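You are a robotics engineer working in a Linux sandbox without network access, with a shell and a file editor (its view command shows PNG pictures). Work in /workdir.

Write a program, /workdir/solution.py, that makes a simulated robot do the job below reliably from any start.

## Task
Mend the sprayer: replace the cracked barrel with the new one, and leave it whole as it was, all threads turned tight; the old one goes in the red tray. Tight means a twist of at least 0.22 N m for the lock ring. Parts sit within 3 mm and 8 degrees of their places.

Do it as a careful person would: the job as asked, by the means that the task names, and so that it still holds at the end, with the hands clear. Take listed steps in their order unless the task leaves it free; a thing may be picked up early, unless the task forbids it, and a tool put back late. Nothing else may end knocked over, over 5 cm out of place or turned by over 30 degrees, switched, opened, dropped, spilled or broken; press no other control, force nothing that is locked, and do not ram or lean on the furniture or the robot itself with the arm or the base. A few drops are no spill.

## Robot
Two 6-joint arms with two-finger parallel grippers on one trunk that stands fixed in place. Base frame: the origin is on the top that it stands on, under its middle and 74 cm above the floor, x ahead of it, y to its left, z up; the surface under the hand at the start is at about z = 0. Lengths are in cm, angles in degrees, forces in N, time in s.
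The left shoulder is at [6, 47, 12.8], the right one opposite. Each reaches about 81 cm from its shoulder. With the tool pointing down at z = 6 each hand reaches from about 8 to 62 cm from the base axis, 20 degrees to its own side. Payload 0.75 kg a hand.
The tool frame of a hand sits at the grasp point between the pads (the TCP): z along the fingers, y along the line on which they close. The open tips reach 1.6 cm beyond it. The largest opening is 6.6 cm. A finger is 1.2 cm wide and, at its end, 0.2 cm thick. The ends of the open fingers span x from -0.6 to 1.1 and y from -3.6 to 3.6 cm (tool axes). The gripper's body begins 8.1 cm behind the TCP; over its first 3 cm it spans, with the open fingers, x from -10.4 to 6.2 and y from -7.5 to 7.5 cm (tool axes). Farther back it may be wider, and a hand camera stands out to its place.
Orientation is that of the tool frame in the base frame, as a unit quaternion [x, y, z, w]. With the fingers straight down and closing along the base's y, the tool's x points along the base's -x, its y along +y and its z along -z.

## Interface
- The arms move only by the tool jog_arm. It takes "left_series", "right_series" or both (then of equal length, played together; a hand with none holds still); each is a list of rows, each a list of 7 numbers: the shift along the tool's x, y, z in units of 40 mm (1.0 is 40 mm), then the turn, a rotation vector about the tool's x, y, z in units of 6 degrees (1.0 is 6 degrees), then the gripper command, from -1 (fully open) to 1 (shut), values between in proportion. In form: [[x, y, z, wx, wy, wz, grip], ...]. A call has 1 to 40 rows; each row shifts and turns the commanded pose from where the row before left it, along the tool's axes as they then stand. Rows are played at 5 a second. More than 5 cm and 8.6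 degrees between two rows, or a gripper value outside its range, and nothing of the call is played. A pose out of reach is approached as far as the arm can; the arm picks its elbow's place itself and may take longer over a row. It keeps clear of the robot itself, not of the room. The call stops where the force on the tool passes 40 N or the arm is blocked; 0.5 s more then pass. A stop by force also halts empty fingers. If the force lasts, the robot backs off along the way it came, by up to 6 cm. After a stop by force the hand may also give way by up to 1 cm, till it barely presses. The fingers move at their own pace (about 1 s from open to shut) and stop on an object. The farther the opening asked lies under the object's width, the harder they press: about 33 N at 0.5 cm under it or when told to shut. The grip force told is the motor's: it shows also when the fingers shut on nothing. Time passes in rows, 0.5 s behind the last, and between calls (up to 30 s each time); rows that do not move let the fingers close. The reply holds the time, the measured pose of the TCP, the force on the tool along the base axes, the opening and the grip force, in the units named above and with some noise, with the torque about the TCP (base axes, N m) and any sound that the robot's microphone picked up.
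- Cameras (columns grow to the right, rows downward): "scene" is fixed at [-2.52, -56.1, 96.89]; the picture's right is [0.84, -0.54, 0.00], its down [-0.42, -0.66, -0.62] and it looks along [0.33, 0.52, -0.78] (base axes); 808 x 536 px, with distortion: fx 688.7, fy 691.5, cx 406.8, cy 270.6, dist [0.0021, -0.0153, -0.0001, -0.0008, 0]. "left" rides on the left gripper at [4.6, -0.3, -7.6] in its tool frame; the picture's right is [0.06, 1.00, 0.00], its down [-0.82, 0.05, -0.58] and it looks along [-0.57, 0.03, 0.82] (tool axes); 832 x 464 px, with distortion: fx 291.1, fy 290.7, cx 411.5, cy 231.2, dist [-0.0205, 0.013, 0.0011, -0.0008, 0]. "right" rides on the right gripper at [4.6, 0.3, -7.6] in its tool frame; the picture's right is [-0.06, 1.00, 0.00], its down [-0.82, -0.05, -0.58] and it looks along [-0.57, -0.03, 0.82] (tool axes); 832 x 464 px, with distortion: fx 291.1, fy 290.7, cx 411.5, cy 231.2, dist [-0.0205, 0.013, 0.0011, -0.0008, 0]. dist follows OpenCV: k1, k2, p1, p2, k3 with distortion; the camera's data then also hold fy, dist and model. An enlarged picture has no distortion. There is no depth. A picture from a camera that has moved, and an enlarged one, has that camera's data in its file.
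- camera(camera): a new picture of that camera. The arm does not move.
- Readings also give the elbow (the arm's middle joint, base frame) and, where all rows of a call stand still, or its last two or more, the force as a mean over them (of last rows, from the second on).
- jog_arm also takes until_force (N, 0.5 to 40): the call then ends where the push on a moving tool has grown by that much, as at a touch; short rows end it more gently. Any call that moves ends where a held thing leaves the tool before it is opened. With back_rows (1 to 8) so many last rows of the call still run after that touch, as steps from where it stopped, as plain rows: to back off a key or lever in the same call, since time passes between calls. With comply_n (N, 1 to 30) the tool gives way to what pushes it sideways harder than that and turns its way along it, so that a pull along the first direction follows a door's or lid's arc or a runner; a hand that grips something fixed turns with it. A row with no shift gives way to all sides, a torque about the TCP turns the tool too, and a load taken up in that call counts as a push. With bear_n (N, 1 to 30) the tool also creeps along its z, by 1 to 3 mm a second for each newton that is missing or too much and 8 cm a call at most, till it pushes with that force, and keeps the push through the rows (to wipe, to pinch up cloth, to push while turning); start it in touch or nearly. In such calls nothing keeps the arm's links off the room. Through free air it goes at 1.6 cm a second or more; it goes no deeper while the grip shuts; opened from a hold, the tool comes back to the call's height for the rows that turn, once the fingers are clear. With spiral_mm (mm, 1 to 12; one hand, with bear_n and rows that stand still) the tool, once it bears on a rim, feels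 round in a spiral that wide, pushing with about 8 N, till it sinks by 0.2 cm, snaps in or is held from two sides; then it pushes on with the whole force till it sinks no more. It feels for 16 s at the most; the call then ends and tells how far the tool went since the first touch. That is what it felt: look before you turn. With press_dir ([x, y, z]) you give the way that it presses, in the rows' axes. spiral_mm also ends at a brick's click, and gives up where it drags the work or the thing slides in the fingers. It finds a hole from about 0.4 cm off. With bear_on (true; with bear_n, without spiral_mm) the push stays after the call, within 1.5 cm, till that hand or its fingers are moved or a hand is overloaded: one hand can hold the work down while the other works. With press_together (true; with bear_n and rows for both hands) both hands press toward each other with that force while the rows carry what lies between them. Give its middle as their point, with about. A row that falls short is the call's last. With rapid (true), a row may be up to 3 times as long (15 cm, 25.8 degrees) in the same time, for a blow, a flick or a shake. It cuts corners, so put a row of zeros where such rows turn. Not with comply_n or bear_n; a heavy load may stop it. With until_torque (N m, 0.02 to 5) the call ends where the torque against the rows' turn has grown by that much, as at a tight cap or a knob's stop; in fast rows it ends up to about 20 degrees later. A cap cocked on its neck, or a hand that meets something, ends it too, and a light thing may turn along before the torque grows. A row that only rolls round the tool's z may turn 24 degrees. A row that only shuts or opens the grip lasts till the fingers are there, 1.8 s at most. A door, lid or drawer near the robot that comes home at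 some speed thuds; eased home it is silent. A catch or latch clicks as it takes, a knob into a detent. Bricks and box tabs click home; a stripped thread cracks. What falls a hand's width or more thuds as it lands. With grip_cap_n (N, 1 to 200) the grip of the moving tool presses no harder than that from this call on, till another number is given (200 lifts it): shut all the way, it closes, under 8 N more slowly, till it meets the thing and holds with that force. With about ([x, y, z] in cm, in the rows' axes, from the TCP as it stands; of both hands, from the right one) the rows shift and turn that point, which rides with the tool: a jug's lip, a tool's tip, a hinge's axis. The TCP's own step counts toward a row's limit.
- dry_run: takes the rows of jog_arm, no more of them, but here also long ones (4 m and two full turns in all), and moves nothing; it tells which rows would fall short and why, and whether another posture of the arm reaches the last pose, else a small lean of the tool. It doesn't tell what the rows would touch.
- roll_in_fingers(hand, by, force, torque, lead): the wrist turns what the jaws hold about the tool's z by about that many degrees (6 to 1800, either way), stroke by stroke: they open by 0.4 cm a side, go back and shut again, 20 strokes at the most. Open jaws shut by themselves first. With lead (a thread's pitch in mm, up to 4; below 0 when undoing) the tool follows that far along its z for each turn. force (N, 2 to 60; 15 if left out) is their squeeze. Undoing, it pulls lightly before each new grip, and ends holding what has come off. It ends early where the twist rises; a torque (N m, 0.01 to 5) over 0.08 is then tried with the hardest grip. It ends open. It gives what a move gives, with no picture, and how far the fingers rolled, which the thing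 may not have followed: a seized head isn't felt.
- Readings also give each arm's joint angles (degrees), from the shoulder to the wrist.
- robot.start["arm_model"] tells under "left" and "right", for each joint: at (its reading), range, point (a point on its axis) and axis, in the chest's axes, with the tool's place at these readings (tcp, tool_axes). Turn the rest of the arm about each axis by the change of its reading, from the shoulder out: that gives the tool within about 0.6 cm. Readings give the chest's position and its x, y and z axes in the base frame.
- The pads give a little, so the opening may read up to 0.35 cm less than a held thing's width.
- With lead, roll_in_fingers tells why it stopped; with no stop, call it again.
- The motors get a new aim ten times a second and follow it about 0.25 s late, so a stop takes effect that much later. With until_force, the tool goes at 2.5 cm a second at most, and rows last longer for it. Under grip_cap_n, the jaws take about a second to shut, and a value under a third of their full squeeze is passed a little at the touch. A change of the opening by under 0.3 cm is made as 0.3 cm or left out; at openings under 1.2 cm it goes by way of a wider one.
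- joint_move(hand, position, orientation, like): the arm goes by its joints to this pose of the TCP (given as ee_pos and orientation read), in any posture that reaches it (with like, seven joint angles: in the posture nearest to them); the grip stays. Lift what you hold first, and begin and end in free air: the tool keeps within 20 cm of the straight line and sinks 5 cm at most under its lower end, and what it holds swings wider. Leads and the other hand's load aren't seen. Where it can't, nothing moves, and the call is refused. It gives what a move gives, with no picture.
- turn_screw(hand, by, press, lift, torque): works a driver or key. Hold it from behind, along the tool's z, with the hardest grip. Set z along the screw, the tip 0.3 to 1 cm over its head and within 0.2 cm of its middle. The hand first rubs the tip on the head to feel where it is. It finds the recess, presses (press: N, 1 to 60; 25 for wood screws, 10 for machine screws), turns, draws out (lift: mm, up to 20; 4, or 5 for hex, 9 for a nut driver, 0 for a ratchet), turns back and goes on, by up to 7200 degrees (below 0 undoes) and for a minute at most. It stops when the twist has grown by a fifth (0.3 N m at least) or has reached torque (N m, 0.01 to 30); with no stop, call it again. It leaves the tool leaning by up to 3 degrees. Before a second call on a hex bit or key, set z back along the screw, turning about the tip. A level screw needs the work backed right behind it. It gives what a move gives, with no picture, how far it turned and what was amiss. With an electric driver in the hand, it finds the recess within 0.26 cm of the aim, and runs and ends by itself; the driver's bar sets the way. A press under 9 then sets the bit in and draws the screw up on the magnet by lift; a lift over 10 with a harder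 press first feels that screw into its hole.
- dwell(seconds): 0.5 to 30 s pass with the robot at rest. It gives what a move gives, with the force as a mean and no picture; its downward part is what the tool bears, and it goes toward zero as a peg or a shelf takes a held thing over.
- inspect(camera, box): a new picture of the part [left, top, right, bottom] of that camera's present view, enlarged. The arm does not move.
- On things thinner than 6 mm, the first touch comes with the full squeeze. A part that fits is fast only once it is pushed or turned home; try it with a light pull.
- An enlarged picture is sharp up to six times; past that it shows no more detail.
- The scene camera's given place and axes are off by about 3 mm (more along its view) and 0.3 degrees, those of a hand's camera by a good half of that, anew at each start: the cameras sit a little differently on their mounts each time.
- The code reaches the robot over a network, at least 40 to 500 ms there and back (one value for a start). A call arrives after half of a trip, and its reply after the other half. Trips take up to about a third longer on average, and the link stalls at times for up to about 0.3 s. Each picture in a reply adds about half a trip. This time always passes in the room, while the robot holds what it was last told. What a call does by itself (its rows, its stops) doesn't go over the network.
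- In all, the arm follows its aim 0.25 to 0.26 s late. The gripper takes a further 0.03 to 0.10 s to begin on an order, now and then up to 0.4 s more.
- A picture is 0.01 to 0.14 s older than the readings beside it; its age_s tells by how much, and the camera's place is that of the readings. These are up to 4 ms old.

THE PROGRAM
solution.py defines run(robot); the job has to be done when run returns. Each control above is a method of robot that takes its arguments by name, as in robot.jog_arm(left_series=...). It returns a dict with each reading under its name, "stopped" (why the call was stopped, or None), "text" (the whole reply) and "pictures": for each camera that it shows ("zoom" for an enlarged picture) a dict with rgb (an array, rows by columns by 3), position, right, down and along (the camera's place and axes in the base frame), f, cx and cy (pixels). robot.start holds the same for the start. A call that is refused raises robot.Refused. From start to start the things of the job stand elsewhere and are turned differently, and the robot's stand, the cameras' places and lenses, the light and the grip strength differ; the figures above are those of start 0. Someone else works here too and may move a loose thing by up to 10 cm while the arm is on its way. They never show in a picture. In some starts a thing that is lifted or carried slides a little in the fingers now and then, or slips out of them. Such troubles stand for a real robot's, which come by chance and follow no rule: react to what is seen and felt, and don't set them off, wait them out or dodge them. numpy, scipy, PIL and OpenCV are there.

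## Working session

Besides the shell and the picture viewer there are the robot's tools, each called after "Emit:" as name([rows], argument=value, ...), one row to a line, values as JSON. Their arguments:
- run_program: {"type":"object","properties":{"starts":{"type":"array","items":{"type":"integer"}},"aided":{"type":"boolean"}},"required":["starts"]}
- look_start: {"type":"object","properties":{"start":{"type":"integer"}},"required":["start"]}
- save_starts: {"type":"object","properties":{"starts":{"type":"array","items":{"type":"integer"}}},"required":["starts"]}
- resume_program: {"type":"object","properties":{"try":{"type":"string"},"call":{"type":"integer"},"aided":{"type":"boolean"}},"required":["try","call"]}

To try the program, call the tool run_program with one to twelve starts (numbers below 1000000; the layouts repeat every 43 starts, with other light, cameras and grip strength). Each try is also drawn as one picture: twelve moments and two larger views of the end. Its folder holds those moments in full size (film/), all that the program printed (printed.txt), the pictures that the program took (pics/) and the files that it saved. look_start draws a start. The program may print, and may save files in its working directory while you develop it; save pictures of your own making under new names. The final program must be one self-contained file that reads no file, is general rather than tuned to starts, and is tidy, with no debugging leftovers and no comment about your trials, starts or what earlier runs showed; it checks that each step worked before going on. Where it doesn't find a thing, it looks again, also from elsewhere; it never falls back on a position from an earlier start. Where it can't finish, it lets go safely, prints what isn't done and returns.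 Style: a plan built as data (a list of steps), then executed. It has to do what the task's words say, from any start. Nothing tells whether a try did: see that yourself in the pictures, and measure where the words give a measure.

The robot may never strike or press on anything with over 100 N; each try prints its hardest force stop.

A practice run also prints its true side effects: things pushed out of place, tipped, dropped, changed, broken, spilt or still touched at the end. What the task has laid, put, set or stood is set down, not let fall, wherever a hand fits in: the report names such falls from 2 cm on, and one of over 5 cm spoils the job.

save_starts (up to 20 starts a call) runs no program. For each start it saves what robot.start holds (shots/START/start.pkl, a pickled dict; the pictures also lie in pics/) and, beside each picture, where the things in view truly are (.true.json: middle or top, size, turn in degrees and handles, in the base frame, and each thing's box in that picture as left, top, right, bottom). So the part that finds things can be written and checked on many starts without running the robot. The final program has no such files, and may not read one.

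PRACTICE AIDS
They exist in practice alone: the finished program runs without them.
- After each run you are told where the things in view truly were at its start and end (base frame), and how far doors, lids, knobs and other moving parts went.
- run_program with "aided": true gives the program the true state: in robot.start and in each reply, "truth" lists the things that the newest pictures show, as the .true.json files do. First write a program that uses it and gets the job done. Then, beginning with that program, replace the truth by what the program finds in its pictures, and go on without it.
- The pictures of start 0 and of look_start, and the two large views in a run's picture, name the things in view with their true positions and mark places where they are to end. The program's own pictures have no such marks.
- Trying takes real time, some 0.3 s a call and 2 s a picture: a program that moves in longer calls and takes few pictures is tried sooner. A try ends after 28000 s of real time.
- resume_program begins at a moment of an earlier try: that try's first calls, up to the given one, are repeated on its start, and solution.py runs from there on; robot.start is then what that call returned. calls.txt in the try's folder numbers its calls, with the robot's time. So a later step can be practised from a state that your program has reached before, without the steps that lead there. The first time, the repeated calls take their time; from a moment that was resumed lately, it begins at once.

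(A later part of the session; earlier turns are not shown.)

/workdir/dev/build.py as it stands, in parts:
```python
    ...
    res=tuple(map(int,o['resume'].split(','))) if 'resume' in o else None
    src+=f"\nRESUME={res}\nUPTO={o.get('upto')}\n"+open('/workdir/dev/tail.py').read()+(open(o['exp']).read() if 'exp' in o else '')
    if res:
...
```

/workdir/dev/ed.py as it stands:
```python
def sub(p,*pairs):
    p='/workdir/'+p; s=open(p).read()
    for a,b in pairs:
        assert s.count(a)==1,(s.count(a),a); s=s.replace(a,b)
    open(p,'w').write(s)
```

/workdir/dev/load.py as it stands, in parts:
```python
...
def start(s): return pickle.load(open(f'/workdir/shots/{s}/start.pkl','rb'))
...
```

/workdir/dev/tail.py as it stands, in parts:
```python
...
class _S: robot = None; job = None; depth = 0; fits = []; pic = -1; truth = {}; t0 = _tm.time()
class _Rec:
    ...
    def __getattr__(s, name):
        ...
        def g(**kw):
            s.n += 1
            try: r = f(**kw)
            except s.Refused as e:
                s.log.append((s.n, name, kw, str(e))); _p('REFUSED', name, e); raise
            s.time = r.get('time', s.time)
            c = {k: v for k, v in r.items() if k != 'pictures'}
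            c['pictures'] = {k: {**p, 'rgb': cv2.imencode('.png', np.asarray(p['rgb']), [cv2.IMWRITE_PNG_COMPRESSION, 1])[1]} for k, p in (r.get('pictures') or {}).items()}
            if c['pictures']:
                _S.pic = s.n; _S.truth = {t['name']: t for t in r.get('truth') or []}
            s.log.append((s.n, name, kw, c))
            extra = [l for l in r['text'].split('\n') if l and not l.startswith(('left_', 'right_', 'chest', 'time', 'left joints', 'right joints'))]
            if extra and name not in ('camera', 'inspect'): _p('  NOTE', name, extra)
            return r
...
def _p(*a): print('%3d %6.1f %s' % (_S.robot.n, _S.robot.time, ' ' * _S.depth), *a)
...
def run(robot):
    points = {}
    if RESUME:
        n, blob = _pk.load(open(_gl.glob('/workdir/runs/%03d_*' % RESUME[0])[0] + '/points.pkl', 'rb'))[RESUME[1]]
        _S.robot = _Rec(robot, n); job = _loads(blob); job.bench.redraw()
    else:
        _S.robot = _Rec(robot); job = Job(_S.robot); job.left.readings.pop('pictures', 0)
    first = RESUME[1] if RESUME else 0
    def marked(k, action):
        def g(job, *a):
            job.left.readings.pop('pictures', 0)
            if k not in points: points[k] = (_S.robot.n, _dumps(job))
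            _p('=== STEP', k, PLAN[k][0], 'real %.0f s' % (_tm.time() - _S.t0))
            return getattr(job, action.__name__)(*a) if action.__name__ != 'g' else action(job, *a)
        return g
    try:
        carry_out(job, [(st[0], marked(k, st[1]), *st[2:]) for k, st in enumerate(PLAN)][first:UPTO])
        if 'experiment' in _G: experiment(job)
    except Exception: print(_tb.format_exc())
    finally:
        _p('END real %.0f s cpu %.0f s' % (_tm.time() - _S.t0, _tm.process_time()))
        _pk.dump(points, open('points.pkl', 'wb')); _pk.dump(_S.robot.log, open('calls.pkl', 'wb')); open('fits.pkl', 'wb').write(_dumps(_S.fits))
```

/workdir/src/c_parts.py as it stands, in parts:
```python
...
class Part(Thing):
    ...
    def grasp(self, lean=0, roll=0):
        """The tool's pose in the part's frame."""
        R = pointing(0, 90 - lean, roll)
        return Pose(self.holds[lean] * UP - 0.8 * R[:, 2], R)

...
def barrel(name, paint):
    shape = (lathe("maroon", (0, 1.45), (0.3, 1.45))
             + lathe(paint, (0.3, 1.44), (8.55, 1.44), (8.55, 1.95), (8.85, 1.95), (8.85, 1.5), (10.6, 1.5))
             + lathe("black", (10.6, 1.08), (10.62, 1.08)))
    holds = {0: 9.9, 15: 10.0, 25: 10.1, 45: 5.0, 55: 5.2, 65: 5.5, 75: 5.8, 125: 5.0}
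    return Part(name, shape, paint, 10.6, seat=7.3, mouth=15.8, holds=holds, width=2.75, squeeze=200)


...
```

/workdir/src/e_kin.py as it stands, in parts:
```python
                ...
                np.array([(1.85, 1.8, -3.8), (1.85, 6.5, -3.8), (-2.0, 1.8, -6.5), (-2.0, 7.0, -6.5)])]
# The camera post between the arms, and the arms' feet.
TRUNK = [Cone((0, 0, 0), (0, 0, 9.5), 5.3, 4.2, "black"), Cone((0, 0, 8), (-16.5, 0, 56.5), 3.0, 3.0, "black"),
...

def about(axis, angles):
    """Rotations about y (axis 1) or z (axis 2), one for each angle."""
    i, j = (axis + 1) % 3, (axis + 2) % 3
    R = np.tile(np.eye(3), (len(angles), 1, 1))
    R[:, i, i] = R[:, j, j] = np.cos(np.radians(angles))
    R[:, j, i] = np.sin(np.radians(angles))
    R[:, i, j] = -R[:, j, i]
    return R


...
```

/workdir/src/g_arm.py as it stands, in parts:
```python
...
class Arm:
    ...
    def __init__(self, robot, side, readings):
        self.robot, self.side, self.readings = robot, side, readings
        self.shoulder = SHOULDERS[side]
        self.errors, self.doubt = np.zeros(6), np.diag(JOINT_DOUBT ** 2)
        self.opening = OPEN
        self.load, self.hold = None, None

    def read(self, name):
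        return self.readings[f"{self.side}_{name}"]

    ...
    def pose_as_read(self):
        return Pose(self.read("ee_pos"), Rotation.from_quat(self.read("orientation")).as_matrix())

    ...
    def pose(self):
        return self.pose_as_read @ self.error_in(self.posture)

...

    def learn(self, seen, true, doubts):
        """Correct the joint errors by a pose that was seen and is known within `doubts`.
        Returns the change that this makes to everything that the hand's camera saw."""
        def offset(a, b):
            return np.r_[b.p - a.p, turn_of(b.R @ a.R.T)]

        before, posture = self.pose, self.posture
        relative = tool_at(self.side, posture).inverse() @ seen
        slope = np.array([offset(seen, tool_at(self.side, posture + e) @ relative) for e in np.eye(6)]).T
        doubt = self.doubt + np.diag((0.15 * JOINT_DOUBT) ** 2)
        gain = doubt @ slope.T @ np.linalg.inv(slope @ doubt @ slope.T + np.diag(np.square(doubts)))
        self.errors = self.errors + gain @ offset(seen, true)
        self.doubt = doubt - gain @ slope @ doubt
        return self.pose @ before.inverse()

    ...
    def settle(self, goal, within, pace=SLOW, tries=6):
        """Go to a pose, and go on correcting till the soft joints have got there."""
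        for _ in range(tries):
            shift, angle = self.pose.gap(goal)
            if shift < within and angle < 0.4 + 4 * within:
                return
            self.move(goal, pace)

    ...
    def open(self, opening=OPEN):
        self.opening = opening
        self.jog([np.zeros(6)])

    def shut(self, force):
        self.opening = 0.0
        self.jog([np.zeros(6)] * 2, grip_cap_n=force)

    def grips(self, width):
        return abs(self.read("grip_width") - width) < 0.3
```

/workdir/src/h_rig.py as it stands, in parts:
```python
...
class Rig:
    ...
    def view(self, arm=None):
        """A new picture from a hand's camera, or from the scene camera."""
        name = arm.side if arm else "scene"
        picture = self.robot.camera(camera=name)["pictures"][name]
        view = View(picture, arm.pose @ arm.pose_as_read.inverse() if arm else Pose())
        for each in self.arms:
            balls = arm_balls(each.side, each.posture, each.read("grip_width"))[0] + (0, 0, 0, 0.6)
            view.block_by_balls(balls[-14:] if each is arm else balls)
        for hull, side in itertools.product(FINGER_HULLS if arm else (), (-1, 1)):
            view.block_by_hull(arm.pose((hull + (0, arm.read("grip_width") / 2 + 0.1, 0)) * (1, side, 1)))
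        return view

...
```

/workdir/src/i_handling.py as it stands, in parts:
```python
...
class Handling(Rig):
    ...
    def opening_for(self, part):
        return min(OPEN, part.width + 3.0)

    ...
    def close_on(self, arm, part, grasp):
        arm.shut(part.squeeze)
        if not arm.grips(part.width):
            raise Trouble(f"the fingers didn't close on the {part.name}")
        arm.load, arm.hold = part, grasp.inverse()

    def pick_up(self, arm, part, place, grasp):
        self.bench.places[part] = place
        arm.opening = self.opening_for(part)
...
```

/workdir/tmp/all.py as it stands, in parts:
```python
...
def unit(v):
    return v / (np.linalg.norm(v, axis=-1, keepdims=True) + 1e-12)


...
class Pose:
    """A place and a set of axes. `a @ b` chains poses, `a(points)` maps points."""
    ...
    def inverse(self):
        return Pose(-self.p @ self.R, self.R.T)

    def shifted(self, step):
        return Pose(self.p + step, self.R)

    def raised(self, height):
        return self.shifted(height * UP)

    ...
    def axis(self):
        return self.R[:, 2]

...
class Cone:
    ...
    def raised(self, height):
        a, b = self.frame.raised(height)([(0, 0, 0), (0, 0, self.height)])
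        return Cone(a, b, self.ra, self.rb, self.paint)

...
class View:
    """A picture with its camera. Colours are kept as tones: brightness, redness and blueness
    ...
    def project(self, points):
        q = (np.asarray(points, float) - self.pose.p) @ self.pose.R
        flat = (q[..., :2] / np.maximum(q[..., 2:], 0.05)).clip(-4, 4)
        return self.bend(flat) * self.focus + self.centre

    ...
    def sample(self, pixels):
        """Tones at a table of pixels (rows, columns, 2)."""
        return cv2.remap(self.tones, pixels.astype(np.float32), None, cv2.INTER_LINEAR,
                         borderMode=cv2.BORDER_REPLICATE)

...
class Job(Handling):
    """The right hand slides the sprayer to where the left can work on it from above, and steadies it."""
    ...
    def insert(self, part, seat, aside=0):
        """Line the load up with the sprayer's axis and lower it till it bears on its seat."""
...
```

View /workdir/start0/pics/000_scene.png

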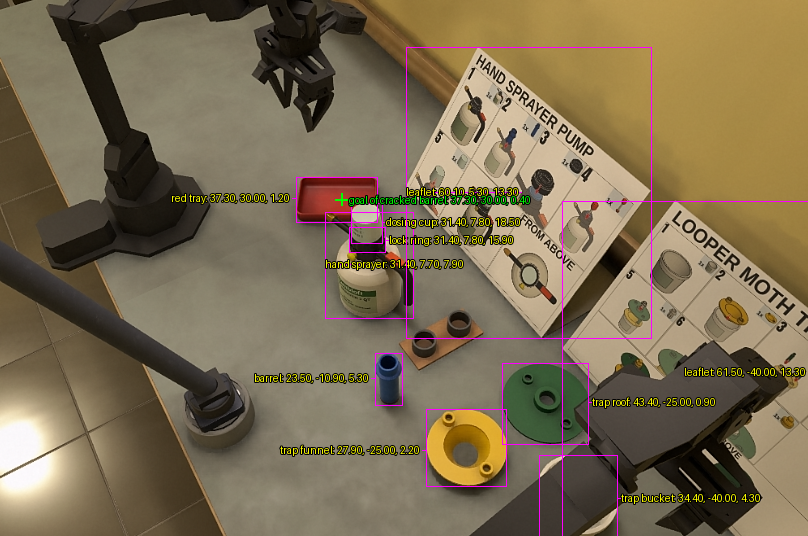

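```bash
cd /workdir && cat > tmp/e.py <<'EOF'
import sys; sys.path.insert(0,'/workdir/dev')
from ed import sub
sub('src/e_kin.py',
("# The camera post between", """# The edge of a finger as that camera sees it.
FINGER_EDGE = np.array([(1.18, 2.06, -1.0), (0.88, 0.05, 1.6), (-0.1, 0, 1.6), (-0.62, 0, -1.5)])
# The camera post between"""),
("def about(axis, angles):", '''def mount_error(view, opening):
    """How far a hand's camera sits off its given place, by where the dark fingers show in its view
    (taken in the tool's axes). None if they don't stand out."""
    along = np.tile(np.diff(FINGER_EDGE, axis=0), (8, 1))
    points = np.tile(FINGER_EDGE[:-1], (8, 1)) + np.linspace(0.12, 0.88, 8).repeat(3)[:, None] * along + (0, opening / 2, 0)
    points, along = np.vstack([points, points * (1, -1, 1)]), np.vstack([along, along * (-1, 1, -1)])
    normals = unit(view.project(points + 0.01 * along) - view.project(points))[:, ::-1] * (-1, 1)
    error = np.zeros(3)
    for step, count, gap in ((0.15, 6, 3.0), (0.05, 3, 1.5), (0.015, 3, 1.0)):
        trials = error + step * np.array(list(itertools.product(range(-count, count + 1), repeat=3)))
        pixels = view.project(points - trials[:, None])
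        steps = (view.sample(pixels + gap * normals) - view.sample(pixels - gap * normals))[..., 0]
        scores = np.sqrt(steps.clip(0)).mean(axis=1)
        error = trials[scores.argmax()]
    return error if scores.max() > 0.33 else None


def about(axis, angles):'''))
sub('src/g_arm.py',
("""        self.load, self.hold = None, None
""","""        self.load, self.hold = None, None
        self.mount_error = None
        self.camera_view(robot.start["pictures"][side])
"""),
("""    def learn(self,""",'''    def camera_view(self, picture):
        """A picture of this hand's camera, taken just now, with the camera in its true place."""
        view = View(picture, self.pose_as_read.inverse())
        if self.mount_error is None and self.load is None:
            self.mount_error = mount_error(view, self.read("grip_width"))
        view.pose = self.pose @ view.pose.shifted(0 if self.mount_error is None else self.mount_error)
        return view

    def learn(self,'''))
sub('src/h_rig.py',
("view = View(picture, arm.pose @ arm.pose_as_read.inverse() if arm else Pose())","view = arm.camera_view(picture) if arm else View(picture)"))
sub('src/c_parts.py',("holds = {0: 9.9, 15: 10.0, 25: 10.1,","holds = {0: 10.1, 15: 10.25, 25: 10.35,"))
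sub('src/i_handling.py',
("""        arm.shut(part.squeeze)
        if not arm.grips(part.width):
""","""        arm.shut(part.squeeze)
        if arm.read("grip_width") > part.width + 0.3 and grasp.axis[2] < -0.8:
            arm.open(self.opening_for(part))
            arm.settle(arm.pose.raised(0.35), 0.12)
            arm.shut(part.squeeze)
        if not arm.grips(part.width):
"""))
sub('dev/tail.py',
("""if l and not l.startswith(('left_', 'right_', 'chest', 'time', 'left joints', 'right joints'))]""","""if l and not l.startswith(('left_', 'right_', 'chest', 'time')) and 'joints allow' not in l]"""),
("job = Job(_S.robot); job.left.readings.pop('pictures', 0)","job = Job(_S.robot); job.left.readings.pop('pictures', 0); _p('mounts', job.left.mount_error, job.right.mount_error)"))
EOF
python3 tmp/e.py && python3 dev/build.py && cat dev/mock.py | head -60
```

```text
1690 lines
"""kinematic mock: exact arms, perfect sight, synthetic chart; tests the planner.  mock.py starts [-v] [-j seed]"""
import sys,os
os.environ['OMP_NUM_THREADS']='1'; os.environ['OPENBLAS_NUM_THREADS']='1'
from load import *
import traceback
V='-v' in sys.argv
EXTRA={4:('red tray',(22,10),-110),11:('red tray',(22,8),-120),12:('red tray',(20,18),-100)}
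class Mock:
    class Refused(Exception): pass
    def __init__(s,n,seed=0):
        s.start=st=start(n); s.T=T=truths(n); s.q={h:qof(st,h) for h in('left','right')}; s.w={h:6.6 for h in s.q}; s.t=0; s.calls=0; s.pics=0; s.jm=0; s.worst=(9,'')
        if n in EXTRA and 'red tray' not in T: T['red tray']=dict(centre=[*EXTRA[n][1],1.2],yaw=EXTRA[n][2])
        s.true={SPRAYER:standing(*T['hand sprayer']['centre'][:2],T['hand sprayer']['yaw']),TRAY:standing(*T['red tray']['centre'][:2],T['red tray']['yaw'])}
        b=T['barrel']; s.true[NEW_BARREL]=NEW_BARREL.resting(*b['centre'][:2],90 if b['tilt']>45 else 0,{5:180,17:90}.get(n,0))
        v=View(st['pictures']['scene']); b=Bench(); b.places=dict(s.true)
        for h in s.q: v.block_by_balls(arm_balls(h,s.q[h],6.6)[0]+(0,0,0,.6))
        b.chart(v,'scene'); g=np.where(b.charts['scene']==UNSEEN,BARE,b.charts['scene'])
        for k,t in T.items():
            if k.startswith(('trap','lure')): g[np.hypot(GRID_X-t['centre'][0],GRID_Y-t['centre'][1])<t['size'][0]/2+1]=WHITE if 'bucket' in k else CLUTTER
        s.g=g
        if seed:
            r=np.random.default_rng(seed*100+n)
            for _ in range(1000):
                th=[NEW_BARREL,NEW_BARREL,TRAY,SPRAYER][r.integers(4)]; p=s.true[th]; c=p(th.middle)+np.r_[r.uniform(-9,9,2),0]
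                q=th.resting(*c[:2],[0,90][r.random()<.6],r.uniform(0,360)) if th is NEW_BARREL else standing(*c[:2],p.yaw+r.uniform(-35,35))
                b.places={k:x for k,x in s.true.items() if k is not th}; b.charts['scene']=g; b.back=47; b.redraw()
                pts=q(np.vstack([so.outline(vec(0,0,50),1.)[0] for so in th.shape]))
                if b.distances(pts).min()>1.5 and b.free_within[cells(pts)].min()>0.9 and pts[:,0].min()>3: s.true[th]=q; s.note='%s->%s t%.0f'%(th.name,c.round(),q.tilt); break
    def reply(s):
        r={'stopped':None}
        for h,q in s.q.items():
            P=tool_at(h,q); r.update({h+'_ee_pos':P.p,h+'_orientation':Rotation.from_matrix(P.R).as_quat(),h+'_joint angles':np.insert(q*MIRRORS[h],2,0),h+'_grip_width':s.w[h],h+'_moment':-0.5*P.axis})
        return r
    def jog_arm(s,**k):
        h='left' if 'left_series' in k else 'right'; arm=getattr(s.job,h); s.calls+=1; s.t+=.7
        for r in k[h+'_series']:
            r=np.array(r); s.t+=.2
            assert length(r[:3])*4<=5 and (length(r[3:6])*6<=8.6 or (not r[:5].any() and abs(r[5])<=4)),r
            P=tool_at(h,s.q[h])@Pose(r[:3]*4,turn(r[3:6]*6))
            if isinstance(arm.load,Part):
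                f=P@arm.hold; d=f(arm.load.middle)-s.true[SPRAYER].p
                floor=(15.2 if arm.load is RING else arm.load.seat) if length(d[:2])<2 else (0 if f.tilt<45 else 1.5)
                if f.p[2]<floor: P=P.raised(floor-f.p[2])
            W=[JOINT_LOW.copy(),JOINT_HIGH.copy()]; JOINT_LOW[:]-=6; JOINT_HIGH[:]+=6.5
            q=posture_for(h,P,s.q[h]); JOINT_LOW[:],JOINT_HIGH[:]=W
            if q is None: return {**s.reply(),'stopped':'out of reach'}
            assert abs(q-s.q[h]).max()<45,(q,s.q[h])
            s.q[h]=q; s.w[h]=(1-r[6])*3.3 if r[6]<1 else s.width
            if arm.load: s.true[arm.load]=P@arm.hold
        return {**s.reply(),'stopped':'torque' if 'until_torque' in k and s.job.bench.fitted[RING]<14.8 else None}
    def joint_move(s,hand,position,orientation,like):
        s.jm+=1; s.t+=4; q=posture_for(hand,Pose(position,Rotation.from_quat(orientation).as_matrix()).raised(-.8),np.delete(like,2)*MIRRORS[hand]); s.q[hand]=q; return s.reply()
class MJ(Job):
    def view(s,arm=None): s.robot.pics+=1; return 1
    def sight(s,arm,thing,radius): s.robot.pics+=1; s.bench.note(thing,as_it_rests(thing,s.robot.true[thing])); return 1
    def overlook(s,*things):
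        s.robot.pics+=1
        for t in things: s.bench.places[t]=s.robot.true[t]
        s.bench.charts['scene']=s.robot.g; s.bench.redraw()
    def check_hold(s,arm,view): pass
```

Emit:
run_program(starts=[0], aided=true)

```text
start 0: the program ran to its end; ended at 300 s after 155 calls; force stops 1, the hardest at 40 N; side effects: hs ring is still touched; hs tank is still touched; picture: runs/013_start0/film.png
truly, at the start (base frame, cm): hand sprayer middle [31.4, 7.7, 7.9], turned -76.0 degrees; barrel middle [23.5, -10.9, 5.3], turned 38.0 degrees; dosing cup middle [31.4, 7.8, 18.5], turned -76.0 degrees; lock ring middle [31.4, 7.8, 15.9], turned -76.0 degrees; scrap top [37.3, 30.0, 0.4], turned -123.0 degrees; trap bucket middle [34.4, -40.0, 4.3], turned -90.0 degrees; lure basket middle [28.9, -57.5, 2.2], turned -90.0 degrees; red tray middle [37.3, 30.0, 1.2], turned -123.0 degrees; trap funnel middle [27.9, -25.0, 2.2], turned -90.0 degrees; leaflet middle [61.5, -40.0, 13.3], turned -90.0 degrees; trap roof middle [43.4, -25.0, 0.9], turned -90.0 degrees; leaflet middle [60.1, 5.3, 13.3], turned -91.0 degrees
truly, at the end (base frame, cm): hand sprayer middle [34.4, 16.5, 7.9], turned -74.0 degrees; barrel middle [14.4, 4.7, 5.3], turned 128.0 degrees; pump plunger middle [9.9, 17.4, 4.5], turned -122.0 degrees; dosing cup middle [17.7, 25.1, 2.1], turned -88.0 degrees; lock ring middle [34.2, 47.1, 1.3], turned 58.0 degrees; cracked barrel middle [34.3, 16.6, 12.6], turned -74.0 degrees; scrap top [37.3, 30.0, 0.4], turned -123.0 degrees; red tray middle [37.3, 30.0, 1.2], turned -123.0 degrees; leaflet middle [60.1, 5.3, 13.3], turned -91.0 degrees; trap funnel middle [27.9, -25.0, 2.2], turned -90.0 degrees; trap roof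 middle [43.4, -25.0, 0.9], turned -90.0 degrees
9       NOTE jog_arm ['stops so far: 1, the hardest at 40 N', 'stopped in row 3 (left hand): the force on the tool passed its limit at 40 N (the readings are from after the stop); the commanded pose is now the measured one']
155  299.9     TROUBLE the left arm was stopped: stopped in row 3 (left hand): the force on the tool passed its limit at 40 N (the readings are from after the stop); the commanded pose is now the measured one
Traceback (most recent call last):
  File "solution.py", line 1685, in run
    carry_out(job, [(st[0], marked(k, st[1]), *st[2:]) for k, st in enumerate(PLAN)][first:UPTO])
    ~~~~~~~~~^^^^^^^^^^^^^^^^^^^^^^^^^^^^^^^^^^^^^^^^^^^^^^^^^^^^^^^^^^^^^^^^^^^^^^^^^^^^^^^^^^^^
  File "solution.py", line 1567, in carry_out
    action(job, *arguments)
    ~~~~~~^^^^^^^^^^^^^^^^^
  File "solution.py", line 1682, in g
    return getattr(job, action.__name__)(*a) if action.__name__ != 'g' else action(job, *a)
           ~~~~~~~~~~~~~~~~~~~~~~~~~~~~~^^^^
  File "solution.py", line 1430, in remove
    self.park(self.left)
    ~~~~~~~~~^^^^^^^^^^^
  File "solution.py", line 1621, in g
    try: r = f(self, *a, **k)
             ~^^^^^^^^^^^^^^^
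  File "solution.py", line 1250, in park
    self.set_down(arm, place)
    ~~~~~~~~~~~~~^^^^^^^^^^^^
  File "solution.py", line 1621, in g
    try: r = f(self, *a, **k)
             ~^^^^^^^^^^^^^^^
  File "solution.py", line 1235, in set_down
    owed = arm.sink(3.0)
  File "solution.py", line 1621, in g
    try: r = f(self, *a, **k)
             ~^^^^^^^^^^^^^^^
  File "solution.py", line 924, in sink
    self.move(self.pose.raised(-step), max(CREEP, step / 3))
    ~~~~~~~~~^^^^^^^^^^^^^^^^^^^^^^^^^^^^^^^^^^^^^^^^^^^^^^^
  File "solution.py", line 885, in move
    self.glide([self.pose_as_read, goal @ self.error_in(self.posture if posture is None else posture).inverse()], pace)
    ~~~~~~~~~~^^^^^^^^^^^^^^^^^^^^^^^^^^^^^^^^^^^^^^^^^^^^^^^^^^^^^^^^^^^^^^^^^^^^^^^^^^^^^^^^^^^^^^^^^^^^^^^^^^^^^^^^^
  File "solution.py", line 880, in glide
    self.jog([np.r_[step.p, turn_of(step.R)] for step in steps])
    ~~~~~~~~^^^^^^^^^^^^^^^^^^^^^^^^^^^^^^^^^^^^^^^^^^^^^^^^^^^^
  File "solution.py", line 869, in jog
    raise Trouble(f"the {self.side} arm was stopped: {stopped}")
<run_path>.Trouble: the left arm was stopped: stopped in row 3 (left hand): the force on the tool passed its limit at 40 N (the readings are from after the stop); the commanded pose is now the measured one

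155  299.9  END real 542 s cpu 13 s
```

```bash
cd /workdir && cat runs/013_start0/printed.txt | cut -c1-190 | head -230
```

```text
  0    0.0  mounts [ 0.23  0.11 -0.18] [ 0.    0.04 -0.11]
  0    0.0  === STEP 0 look over the table real 0 s
  0    0.0  go_home L
  1    2.7   travel L <[29. 47. 33.] y180 t180.0> off [ 0.24  0.06 -0.09] 0.6 q [  0. -21.  91.  -0. 110.   0.]
  1    2.7  go_home R
  2    2.7   hunt sprayer q0.91 s1.00 <[30.69  7.44 -0.14] y-76 t0.3> 3.2s
  2    2.7  locate sprayer q0.91 s1.00 [30.71  7.37  7.76] y-75.6 t0.3 TRUE [31.4, 7.7, 7.9] y-76 t0
  2    2.7   hunt red tray q0.98 s0.74 <[36.72 30.05 -0.67] y59 t4.0> 0.4s
  2    2.7  locate red tray q0.98 s0.74 [36.78 30.1   0.53] y58.6 t4.0 TRUE [37.3, 30.0, 1.2] y-123 t0
  2    2.7   hunt new barrel q0.73 s1.00 <[ 23.07 -10.97  -0.23] y-0 t1.6> 0.4s
  2    2.7  locate new barrel q0.73 s1.00 [ 22.98 -11.09   5.07] y-0.1 t1.6 TRUE [23.5, -10.9, 5.3] y38 t0
  2    2.7  find sprayer [R]
  2    2.7   go_home L
  3   11.3   travel R <[23.25 -8.89 27.  ] y-114 t180.0> off [-0.01 -0.15 -0.34] 1.3 q [ 66.  13.  65.  -1. 102.   0.]
  4   11.3   locate sprayer q0.92 s1.00 [32.17  7.67  7.83] y-76.6 t1.2 TRUE [31.4, 7.7, 7.9] y-76 t0
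  4   11.3   errors R [ 0.06 -0.16 -0.03  1.06  0.33 -0.63]
  4   11.3  find sprayer [L]
  4   11.3   go_home R
  5   16.3    travel R <[ 29. -47.  33.] y180 t180.0> off [ 0.37  0.04 -0.49] 1.0 q [ -1. -21.  92.   1. 109.  -1.]
  6   19.3   travel L <[24.6  18.15 27.  ] y123 t180.0> off [-0.16  0.33 -0.17] 0.9 q [-58.  -3.  86.   1.  98.  -0.]
  7   19.3   locate sprayer q0.96 s1.00 [30.63  7.28  7.65] y-79.7 t0.2 TRUE [31.4, 7.7, 7.9] y-76 t0
  7   19.3   errors L [ 0.1  -0.17 -0.15 -0.14  0.19 -3.56]
  7   19.3  find red tray [L]
  7   19.3   go_home R
  8   22.9   travel L <[26.26 35.88 21.  ] y151 t180.0> off [ 0.22 -0.53 -0.06] 0.7 q [-29. -23. 117.  -1.  86.   0.]
  9   22.9   locate red tray q0.96 s1.00 [37.42 29.69  1.21] y56.6 t2.6 TRUE [37.3, 30.0, 1.2] y-123 t0
  9   22.9  find new barrel
  9   22.9   go_home L
 10   26.2    travel L <[29. 47. 33.] y180 t180.0> off [-0.36  0.1  -0.27] 0.5 q [  1. -22.  93.  -0. 109.   0.]
 11   29.6   travel R <[ 17.85 -21.93  21.  ] y-115 t180.0> off [-0.12 -0.1   0.3 ] 0.6 q [ 65. -16. 110.  -0.  86.   1.]
 12   29.6   locate new barrel q0.74 s1.00 [ 23.6  -10.15   4.59] y-0.1 t0.1 TRUE [23.5, -10.9, 5.3] y38 t0
done: look over the table
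 13   29.6  === STEP 1 choose a place to work real 28 s
 13   29.6  work place <[34. 17.  0.] y-76 t0.0> back 44.924410564857574
done: choose a place to work
 13   29.6  === STEP 2 bring the new barrel within reach real 29 s
 13   29.6  bring new barrel
 13   29.6   pick_up R new barrel <[ 23.6  -10.15  -0.71] y-0 t0.0> <[-0.   0.  10.9] y180 t180.0>
 13   29.6    go_home L
 14   35.5    travel R <[ 23.6  -10.15  17.19] y180 t180.0> off [-0.1   0.   -0.43] 0.8 q [65. 11. 88. -0. 82. 64.]
 15   35.5     hunt new barrel q0.55 s1.00 <[ 23.17 -10.79  -0.41] y0 t0.4> 0.4s
 15   35.5    locate new barrel q0.55 s1.00 [ 23.21 -10.79   4.89] y0.1 t0.4 TRUE [23.5, -10.9, 5.3] y38 t0
 17   40.0    settle R 1 calls off [ 0.07 -0.04 -0.24] 0.5
 18   40.0     hunt new barrel q0.55 s1.00 <[ 23.21 -10.68  -0.31] y-0 t0.6> 0.4s
 18   40.0    locate new barrel q0.55 s1.00 [ 23.23 -10.73   4.99] y-0.1 t0.6 TRUE [23.5, -10.9, 5.3] y38 t0
 21   46.0    settle R 2 calls off [-0.02 -0.1  -0.1 ] 0.3
 22   47.9    shut R [200] None [ 23.21 -10.84  10.47] w2.81 F[-2.1 -4.7  0. ] tw-0.02 q6 64.3
 23   50.1   park R 0
 23   50.1    go_home L
 24   54.5    travel R <[14.   5.  15.9] y-90 t180.0> off [-0.03  0.01  1.18] 1.3 q [82. 36. 47. -1. 96. -8.]
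 25   54.5    hold q0.66 s0.85 foot [-0.08 -0.04 10.66] axis [  0.02  -0.54 -57.3 ] mid [14.14  5.16 11.72] TRUE [14.4, 4.9, 11.9] y128 t1
 25   54.5    set_down R <[14.  5.  0.] y90 t0.0>
 26   57.6     settle R 1 calls off [0.12 0.08 0.18] 0.4
 31   65.8     sink [3.00] 5 calls owed 0.91 [13.94  5.23 10.45] w2.81 F[ 1.4  8.2 15.8] tw-0.02 q6 -8.6
 32   67.5     ease R [0.91] None [13.9   4.99 10.47] w2.81 F[ -2.2 -14.5  -1.7] tw0.00 q6 -8.6
 33   69.5     open R [5.75] None [13.89  4.92 10.47] w5.72 F[-2.1 -8.9 -3.7] tw0.03 q6 -8.6
done: bring the new barrel within reach
 34   71.9  === STEP 3 slide the sprayer there and steady it real 67 s
 34   71.9  hold_sprayer
 34   71.9   go_home L
 35   71.9   work place <[34. 17.  0.] y-76 t0.0> back 44.924410564857574
 35   71.9   go_home L
 38   82.2   travel R <[35.08 -7.53 11.13] y-76 t105.0> off [-0.14 -0.04  0.51] 0.7 q [ 32.  25. 109. -90. -67.  49.]
 39   82.2   locate sprayer q0.84 s0.80 [31.04  8.08  8.1 ] y-75.7 t0.4 TRUE [31.4, 7.7, 7.9] y-76 t0
 39   82.2   errors R [ 0.03 -0.1  -0.09  0.89  0.44 -0.93]
 41   87.3   settle R 1 calls off [ 0.09 -0.01 -0.  ] 0.6
 42   89.1   shut R [200] None [33.44 -0.52  9.38] w1.54 F[-7.1 -6.   2.7] tw-0.04 q6 48.1
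 42   89.1   slide <[34. 17.  0.] y-76 t0.0>
 45   95.7   open R [5.00] None [36.48  8.41  9.38] w5.04 F[1.1 1.5 0.8] tw-0.02 q6 61.8
 46   98.5   travel L <[25.87 25.83 27.  ] y133 t180.0> off [-0.    0.05  0.21] 0.5 q [-47. -13.  96.   0.  97.  -0.]
 47   98.5   locate sprayer q0.97 s1.00 [34.46 16.6   7.91] y-75.0 t0.3 TRUE [34.6, 16.7, 7.9] y-75 t0
 47   98.5   errors L [ 0.11 -0.17 -0.13 -0.22  0.09 -3.58]
 48  102.7   shut R [15] None [36.47  8.4   9.36] w1.60 F[1.9 1.7 0.2] tw0.02 q6 61.8
done: slide the sprayer there and steady it
 48  102.7  === STEP 4 take off the dosing cup real 106 s
 48  102.7  draw_out dosing cup
 48  102.7   hold_sprayer
 48  102.7   reach_for dosing cup
 49  104.7    travel L <[34.43 16.64 26.2 ] y133 t180.0> off [-0.03  0.09 -0.33] 0.7 q [-47.  12.  68.   0. 100.  -0.]
 50  104.7    locate sprayer q0.95 s0.91 [34.59 16.62  7.87] y-75.3 t0.1 TRUE [34.6, 16.7, 7.9] y-75 t0
 54  111.2    settle L 4 calls off [-0.05  0.12  0.04] 0.2
 55  111.2    locate sprayer q0.96 s0.90 [34.59 16.63  7.85] y-75.2 t0.1 TRUE [34.6, 16.7, 7.9] y-75 t0
 61  120.8    settle L 5 calls off [-0.02  0.01 -0.09] 0.0
 62  123.6   shut L [10] None [34.58 16.65 19.18] w4.71 F[-7.   8.5  0.3] tw0.02 q6 0.6
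 63  126.0  park L
 64  130.1   travel L <[18.  25.   7.7] y120 t180.0> off [ 0.23 -0.38  0.03] 0.4 q [-61. -11. 133.   0.  59.  -2.]
 65  130.1   hold q0.98 s0.66 foot [0.02 0.11 2.71] axis [  0.79  -0.07 -57.29] mid [18.3  24.72  7.07] TRUE [18.2, 24.6, 7.1] y-88 t0
 65  130.1   set_down L <[18. 25.  0.] y-60 t0.0>
 67  134.0    settle L 2 calls off [-0.01  0.01 -0.1 ] 0.2
 73  143.6    sink [3.00] 6 calls owed 0.85 [18.05 24.74  1.66] w4.81 F[-3.   5.1 37.9] tw0.06 q6 -1.4
 74  145.3    ease L [0.85] None [18.03 24.77  1.67] w4.81 F[ 1.5 -2.6  2.3] tw-0.05 q6 -0.8
 75  146.8    open L [6.60] None [17.39 24.64  1.72] w6.55 F[-3.4  0.6  2.8] tw-0.03 q6 -0.7
done: take off the dosing cup
 76  149.3  === STEP 5 take out the plunger real 221 s
 76  149.3  draw_out plunger
 76  149.3   hold_sprayer
 76  149.3   reach_for plunger
 77  152.2    travel L <[34.55 16.73 25.5 ] y133 t179.9> off [-0.16  0.11  0.59] 0.7 q [-47.  11.  69.  -0.  99.   0.]
 78  152.2    locate sprayer q0.91 s0.91 [34.57 16.63  7.87] y-75.4 t0.2 TRUE [34.6, 16.7, 7.9] y-75 t0
 80  156.3    settle L 2 calls off [ 0.17 -0.01  0.19] 0.2
 81  156.3    locate sprayer q0.87 s0.90 [34.59 16.64  7.9 ] y-75.4 t0.2 TRUE [34.6, 16.7, 7.9] y-75 t0
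 83  160.4    settle L 1 calls off [-0.02 -0.01  0.07] 0.4
 84  162.4   shut L [200] None [34.54 16.74 19.68] w2.66 F[ 5.  -4.4  6.4] tw0.04 q6 -0.1
 85  165.3  park L
 86  170.2   travel L <[10.   17.   13.75] y90 t180.0> off [ 0.3  -0.29 -0.13] 1.1 q [-82.  -7. 116.   1.  72.   7.]
 87  170.2   hold q0.98 s0.72 foot [-0.23  0.03  8.85] axis [  1.47   0.77 -57.28] mid [10.44 16.65  9.27] TRUE [10.4, 16.7, 9.5] y-118 t0
 87  170.2   set_down L <[10. 17.  0.] y-90 t0.0>
 89  174.3    settle L 2 calls off [-0.02  0.02 -0.02] 0.2
 94  182.5    sink [3.00] 5 calls owed 1.08 [ 9.87 16.47  8.62] w2.68 F[ 0.3 -1.  25.3] tw0.04 q6 6.3
 95  184.1    ease L [1.08] None [ 9.84 16.98  8.6 ] w2.68 F[-0.5 -1.3  1.6] tw0.07 q6 6.3
 96  185.6    open L [5.68] None [ 9.83 17.05  8.58] w5.66 F[-0.7  2.1  0.6] tw-0.02 q6 6.3
done: take out the plunger
 97  188.0  === STEP 6 unscrew the lock ring real 302 s
 97  188.0  hold_sprayer
 97  188.0  reach_for lock ring -135.00
 98  192.1   travel L <[34.52 16.75 23.5 ] y-2 t179.8> off [-0.12  0.22  0.44] 1.1 q [-46.  10.  75.  -1.  94. 135.]
 99  192.1   locate sprayer q0.85 s0.96 [34.64 16.52  7.84] y-75.2 t0.6 TRUE [34.5, 16.7, 7.9] y-75 t0
104  200.2   settle L 5 calls off [-0.06 -0.04 -0.05] 0.2
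105  200.2   locate sprayer q0.82 s0.90 [34.65 16.55  7.88] y-75.2 t0.5 TRUE [34.5, 16.7, 7.9] y-75 t0
108  206.0   settle L 2 calls off [ 0.06  0.12 -0.02] 0.3
108  206.0  stroke -1
109  207.2   open L [] None [34.57 16.87 16.5 ] w6.57 F[-3.4  4.2 -0.6] tw-0.03 q6 135.4
110  208.5   roll L [-0.42] False [34.57 16.86 16.49] w6.57 F[-4.4  4.9 -1.2] tw0.01 q6 135.4
113  212.0   settle L 3 calls off [ 0.08 -0.1  -0.05] 0.3
114  214.4   shut L [200] None [34.77 16.65 16.59] w5.22 F[-5.3  5.  -0.1] tw-0.08 q6 135.2
115  217.5  roll L [-30 3.00] False [34.34 16.27 16.62] w5.22 F[-0.9 -0.7  2.2] tw-0.08 q6 105.8
117  223.3  roll L [-240.72 14.00] False [34.23 16.13 16.85] w5.22 F[-6.   3.5 -4.8] tw-0.04 q6 -134.9
117  223.3  stroke -1
118  224.7   open L [] None [34.58 16.45 16.86] w6.59 F[-0.1  0.8 -0.1] tw-0.01 q6 -135.8
119  228.5   roll L [270.78] False [34.71 16.47 16.86] w6.59 F[ 0.9 -1.4  0.6] tw-0.01 q6 134.5
121  231.0   settle L 2 calls off [-0.03 -0.11  0.  ] 0.4
122  232.8   shut L [200] None [34.38 16.48 16.85] w5.21 F[ 6.9 -9.2  4.4] tw-0.00 q6 135.0
124  239.1  roll L [-270.02 14.00] False [34.15 16.29 17.06] w5.21 F[ 4.  -7.8  1.5] tw-0.03 q6 -134.1
124  239.1  stroke -1
125  240.5   open L [] None [34.55 16.68 17.02] w6.59 F[ 4.5 -4.1  1.6] tw0.00 q6 -135.0
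126  244.4   roll L [269.98] False [34.46 16.84 17.03] w6.59 F[-2.2  1.8 -2.3] tw0.02 q6 134.7
127  245.5   settle L 1 calls off [-0.03  0.05 -0.03] 0.5
128  247.8   shut L [200] None [34.49 16.57 17.07] w5.21 F[ 0.3 -0.9  0.3] tw-0.03 q6 135.7
130  254.0  roll L [-270.72 14.00] False [34.2  16.34 17.23] w5.21 F[-0.2 -2.2 -0.5] tw0.02 q6 -135.0
131  255.4  open L [] None [34.51 16.63 17.22] w6.59 F[-0.5 -0.5 -1.4] tw0.01 q6 -135.1
done: unscrew the lock ring
132  257.6  === STEP 7 take off the lock ring real 457 s
132  257.6  draw_out lock ring
132  257.6   hold_sprayer
132  257.6   reach_for lock ring
133  262.6    travel L <[34.56 16.72 23.5 ] y133 t179.5> off [ 0.02  0.04 -0.05] 0.6 q [-47.  11.  74.   0.  94.  -0.]
134  262.6    locate sprayer q0.87 s0.90 [34.34 16.45  7.87] y-74.5 t0.1 TRUE [34.3, 16.5, 7.9] y-74 t0
136  266.9    settle L 2 calls off [0.07 0.   0.05] 0.3
137  266.9    locate sprayer q0.85 s0.90 [34.37 16.47  7.88] y-74.5 t0.2 TRUE [34.3, 16.5, 7.9] y-74 t0
144  277.5    settle L 6 calls off [ 0.07  0.13 -0.17] 0.7
145  279.2   shut L [200] None [34.34 16.53 17.2 ] w5.38 F[-1.1  1.   0.6] tw0.02 q6 -0.3
146  281.5  park L
147  287.5   travel L <[34.   47.    7.05] y180 t180.0> off [ 0.13 -0.45  0.08] 1.4 q [  0.  -6. 129.  -2.  57.   1.]
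148  287.5   hold q0.82 s0.80 foot [-0.03 -0.03  1.97] axis [ -0.23  -0.29 -57.3 ] mid [34.17 46.5   6.46] TRUE [34.1, 46.6, 6.4] y58 t2
148  287.5   set_down L <[34. 47.  0.] y0 t0.0>
150  291.5    settle L 2 calls off [0.09 0.02 0.01] 0.4
155  299.9       NOTE jog_arm ['stops so far: 1, the hardest at 40 N', 'stopped in row 3 (left hand): the force on the tool passed its limit at 40 N (the readings are from after the stop); t
155  299.9     TROUBLE the left arm was stopped: stopped in row 3 (left hand): the force on the tool passed its limit at 40 N (the readings are from after the stop); the commanded pose is no
Traceback (most recent call last):
  File "solution.py", line 1685, in run
    carry_out(job, [(st[0], marked(k, st[1]), *st[2:]) for k, st in enumerate(PLAN)][first:UPTO])
    ~~~~~~~~~^^^^^^^^^^^^^^^^^^^^^^^^^^^^^^^^^^^^^^^^^^^^^^^^^^^^^^^^^^^^^^^^^^^^^^^^^^^^^^^^^^^^
  File "solution.py", line 1567, in carry_out
    action(job, *arguments)
    ~~~~~~^^^^^^^^^^^^^^^^^
  File "solution.py", line 1682, in g
    return getattr(job, action.__name__)(*a) if action.__name__ != 'g' else action(job, *a)
           ~~~~~~~~~~~~~~~~~~~~~~~~~~~~~^^^^
  File "solution.py", line 1430, in remove
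    self.park(self.left)
    ~~~~~~~~~^^^^^^^^^^^
  File "solution.py", line 1621, in g
    try: r = f(self, *a, **k)
             ~^^^^^^^^^^^^^^^
  File "solution.py", line 1250, in park
    self.set_down(arm, place)
    ~~~~~~~~~~~~~^^^^^^^^^^^^
  File "solution.py", line 1621, in g
    try: r = f(self, *a, **k)
             ~^^^^^^^^^^^^^^^
  File "solution.py", line 1235, in set_down
    owed = arm.sink(3.0)
  File "solution.py", line 1621, in g
    try: r = f(self, *a, **k)
             ~^^^^^^^^^^^^^^^
  File "solution.py", line 924, in sink
    self.move(self.pose.raised(-step), max(CREEP, step / 3))
    ~~~~~~~~~^^^^^^^^^^^^^^^^^^^^^^^^^^^^^^^^^^^^^^^^^^^^^^^
  File "solution.py", line 885, in move
    self.glide([self.pose_as_read, goal @ self.error_in(self.posture if posture is None else posture).inverse()], pace)
    ~~~~~~~~~~^^^^^^^^^^^^^^^^^^^^^^^^^^^^^^^^^^^^^^^^^^^^^^^^^^^^^^^^^^^^^^^^^^^^^^^^^^^^^^^^^^^^^^^^^^^^^^^^^^^^^^^^^
  File "solution.py", line 880, in glide
    self.jog([np.r_[step.p, turn_of(step.R)] for step in steps])
    ~~~~~~~~^^^^^^^^^^^^^^^^^^^^^^^^^^^^^^^^^^^^^^^^^^^^^^^^^^^^
  File "solution.py", line 869, in jog
    raise Trouble(f"the {self.side} arm was stopped: {stopped}")
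<run_path>.Trouble: the left arm was stopped: stopped in row 3 (left hand): the force on the tool passed its limit at 40 N (the readings are from after the stop); the commanded pose is now t

155  299.9  END real 542 s cpu 13 s
```

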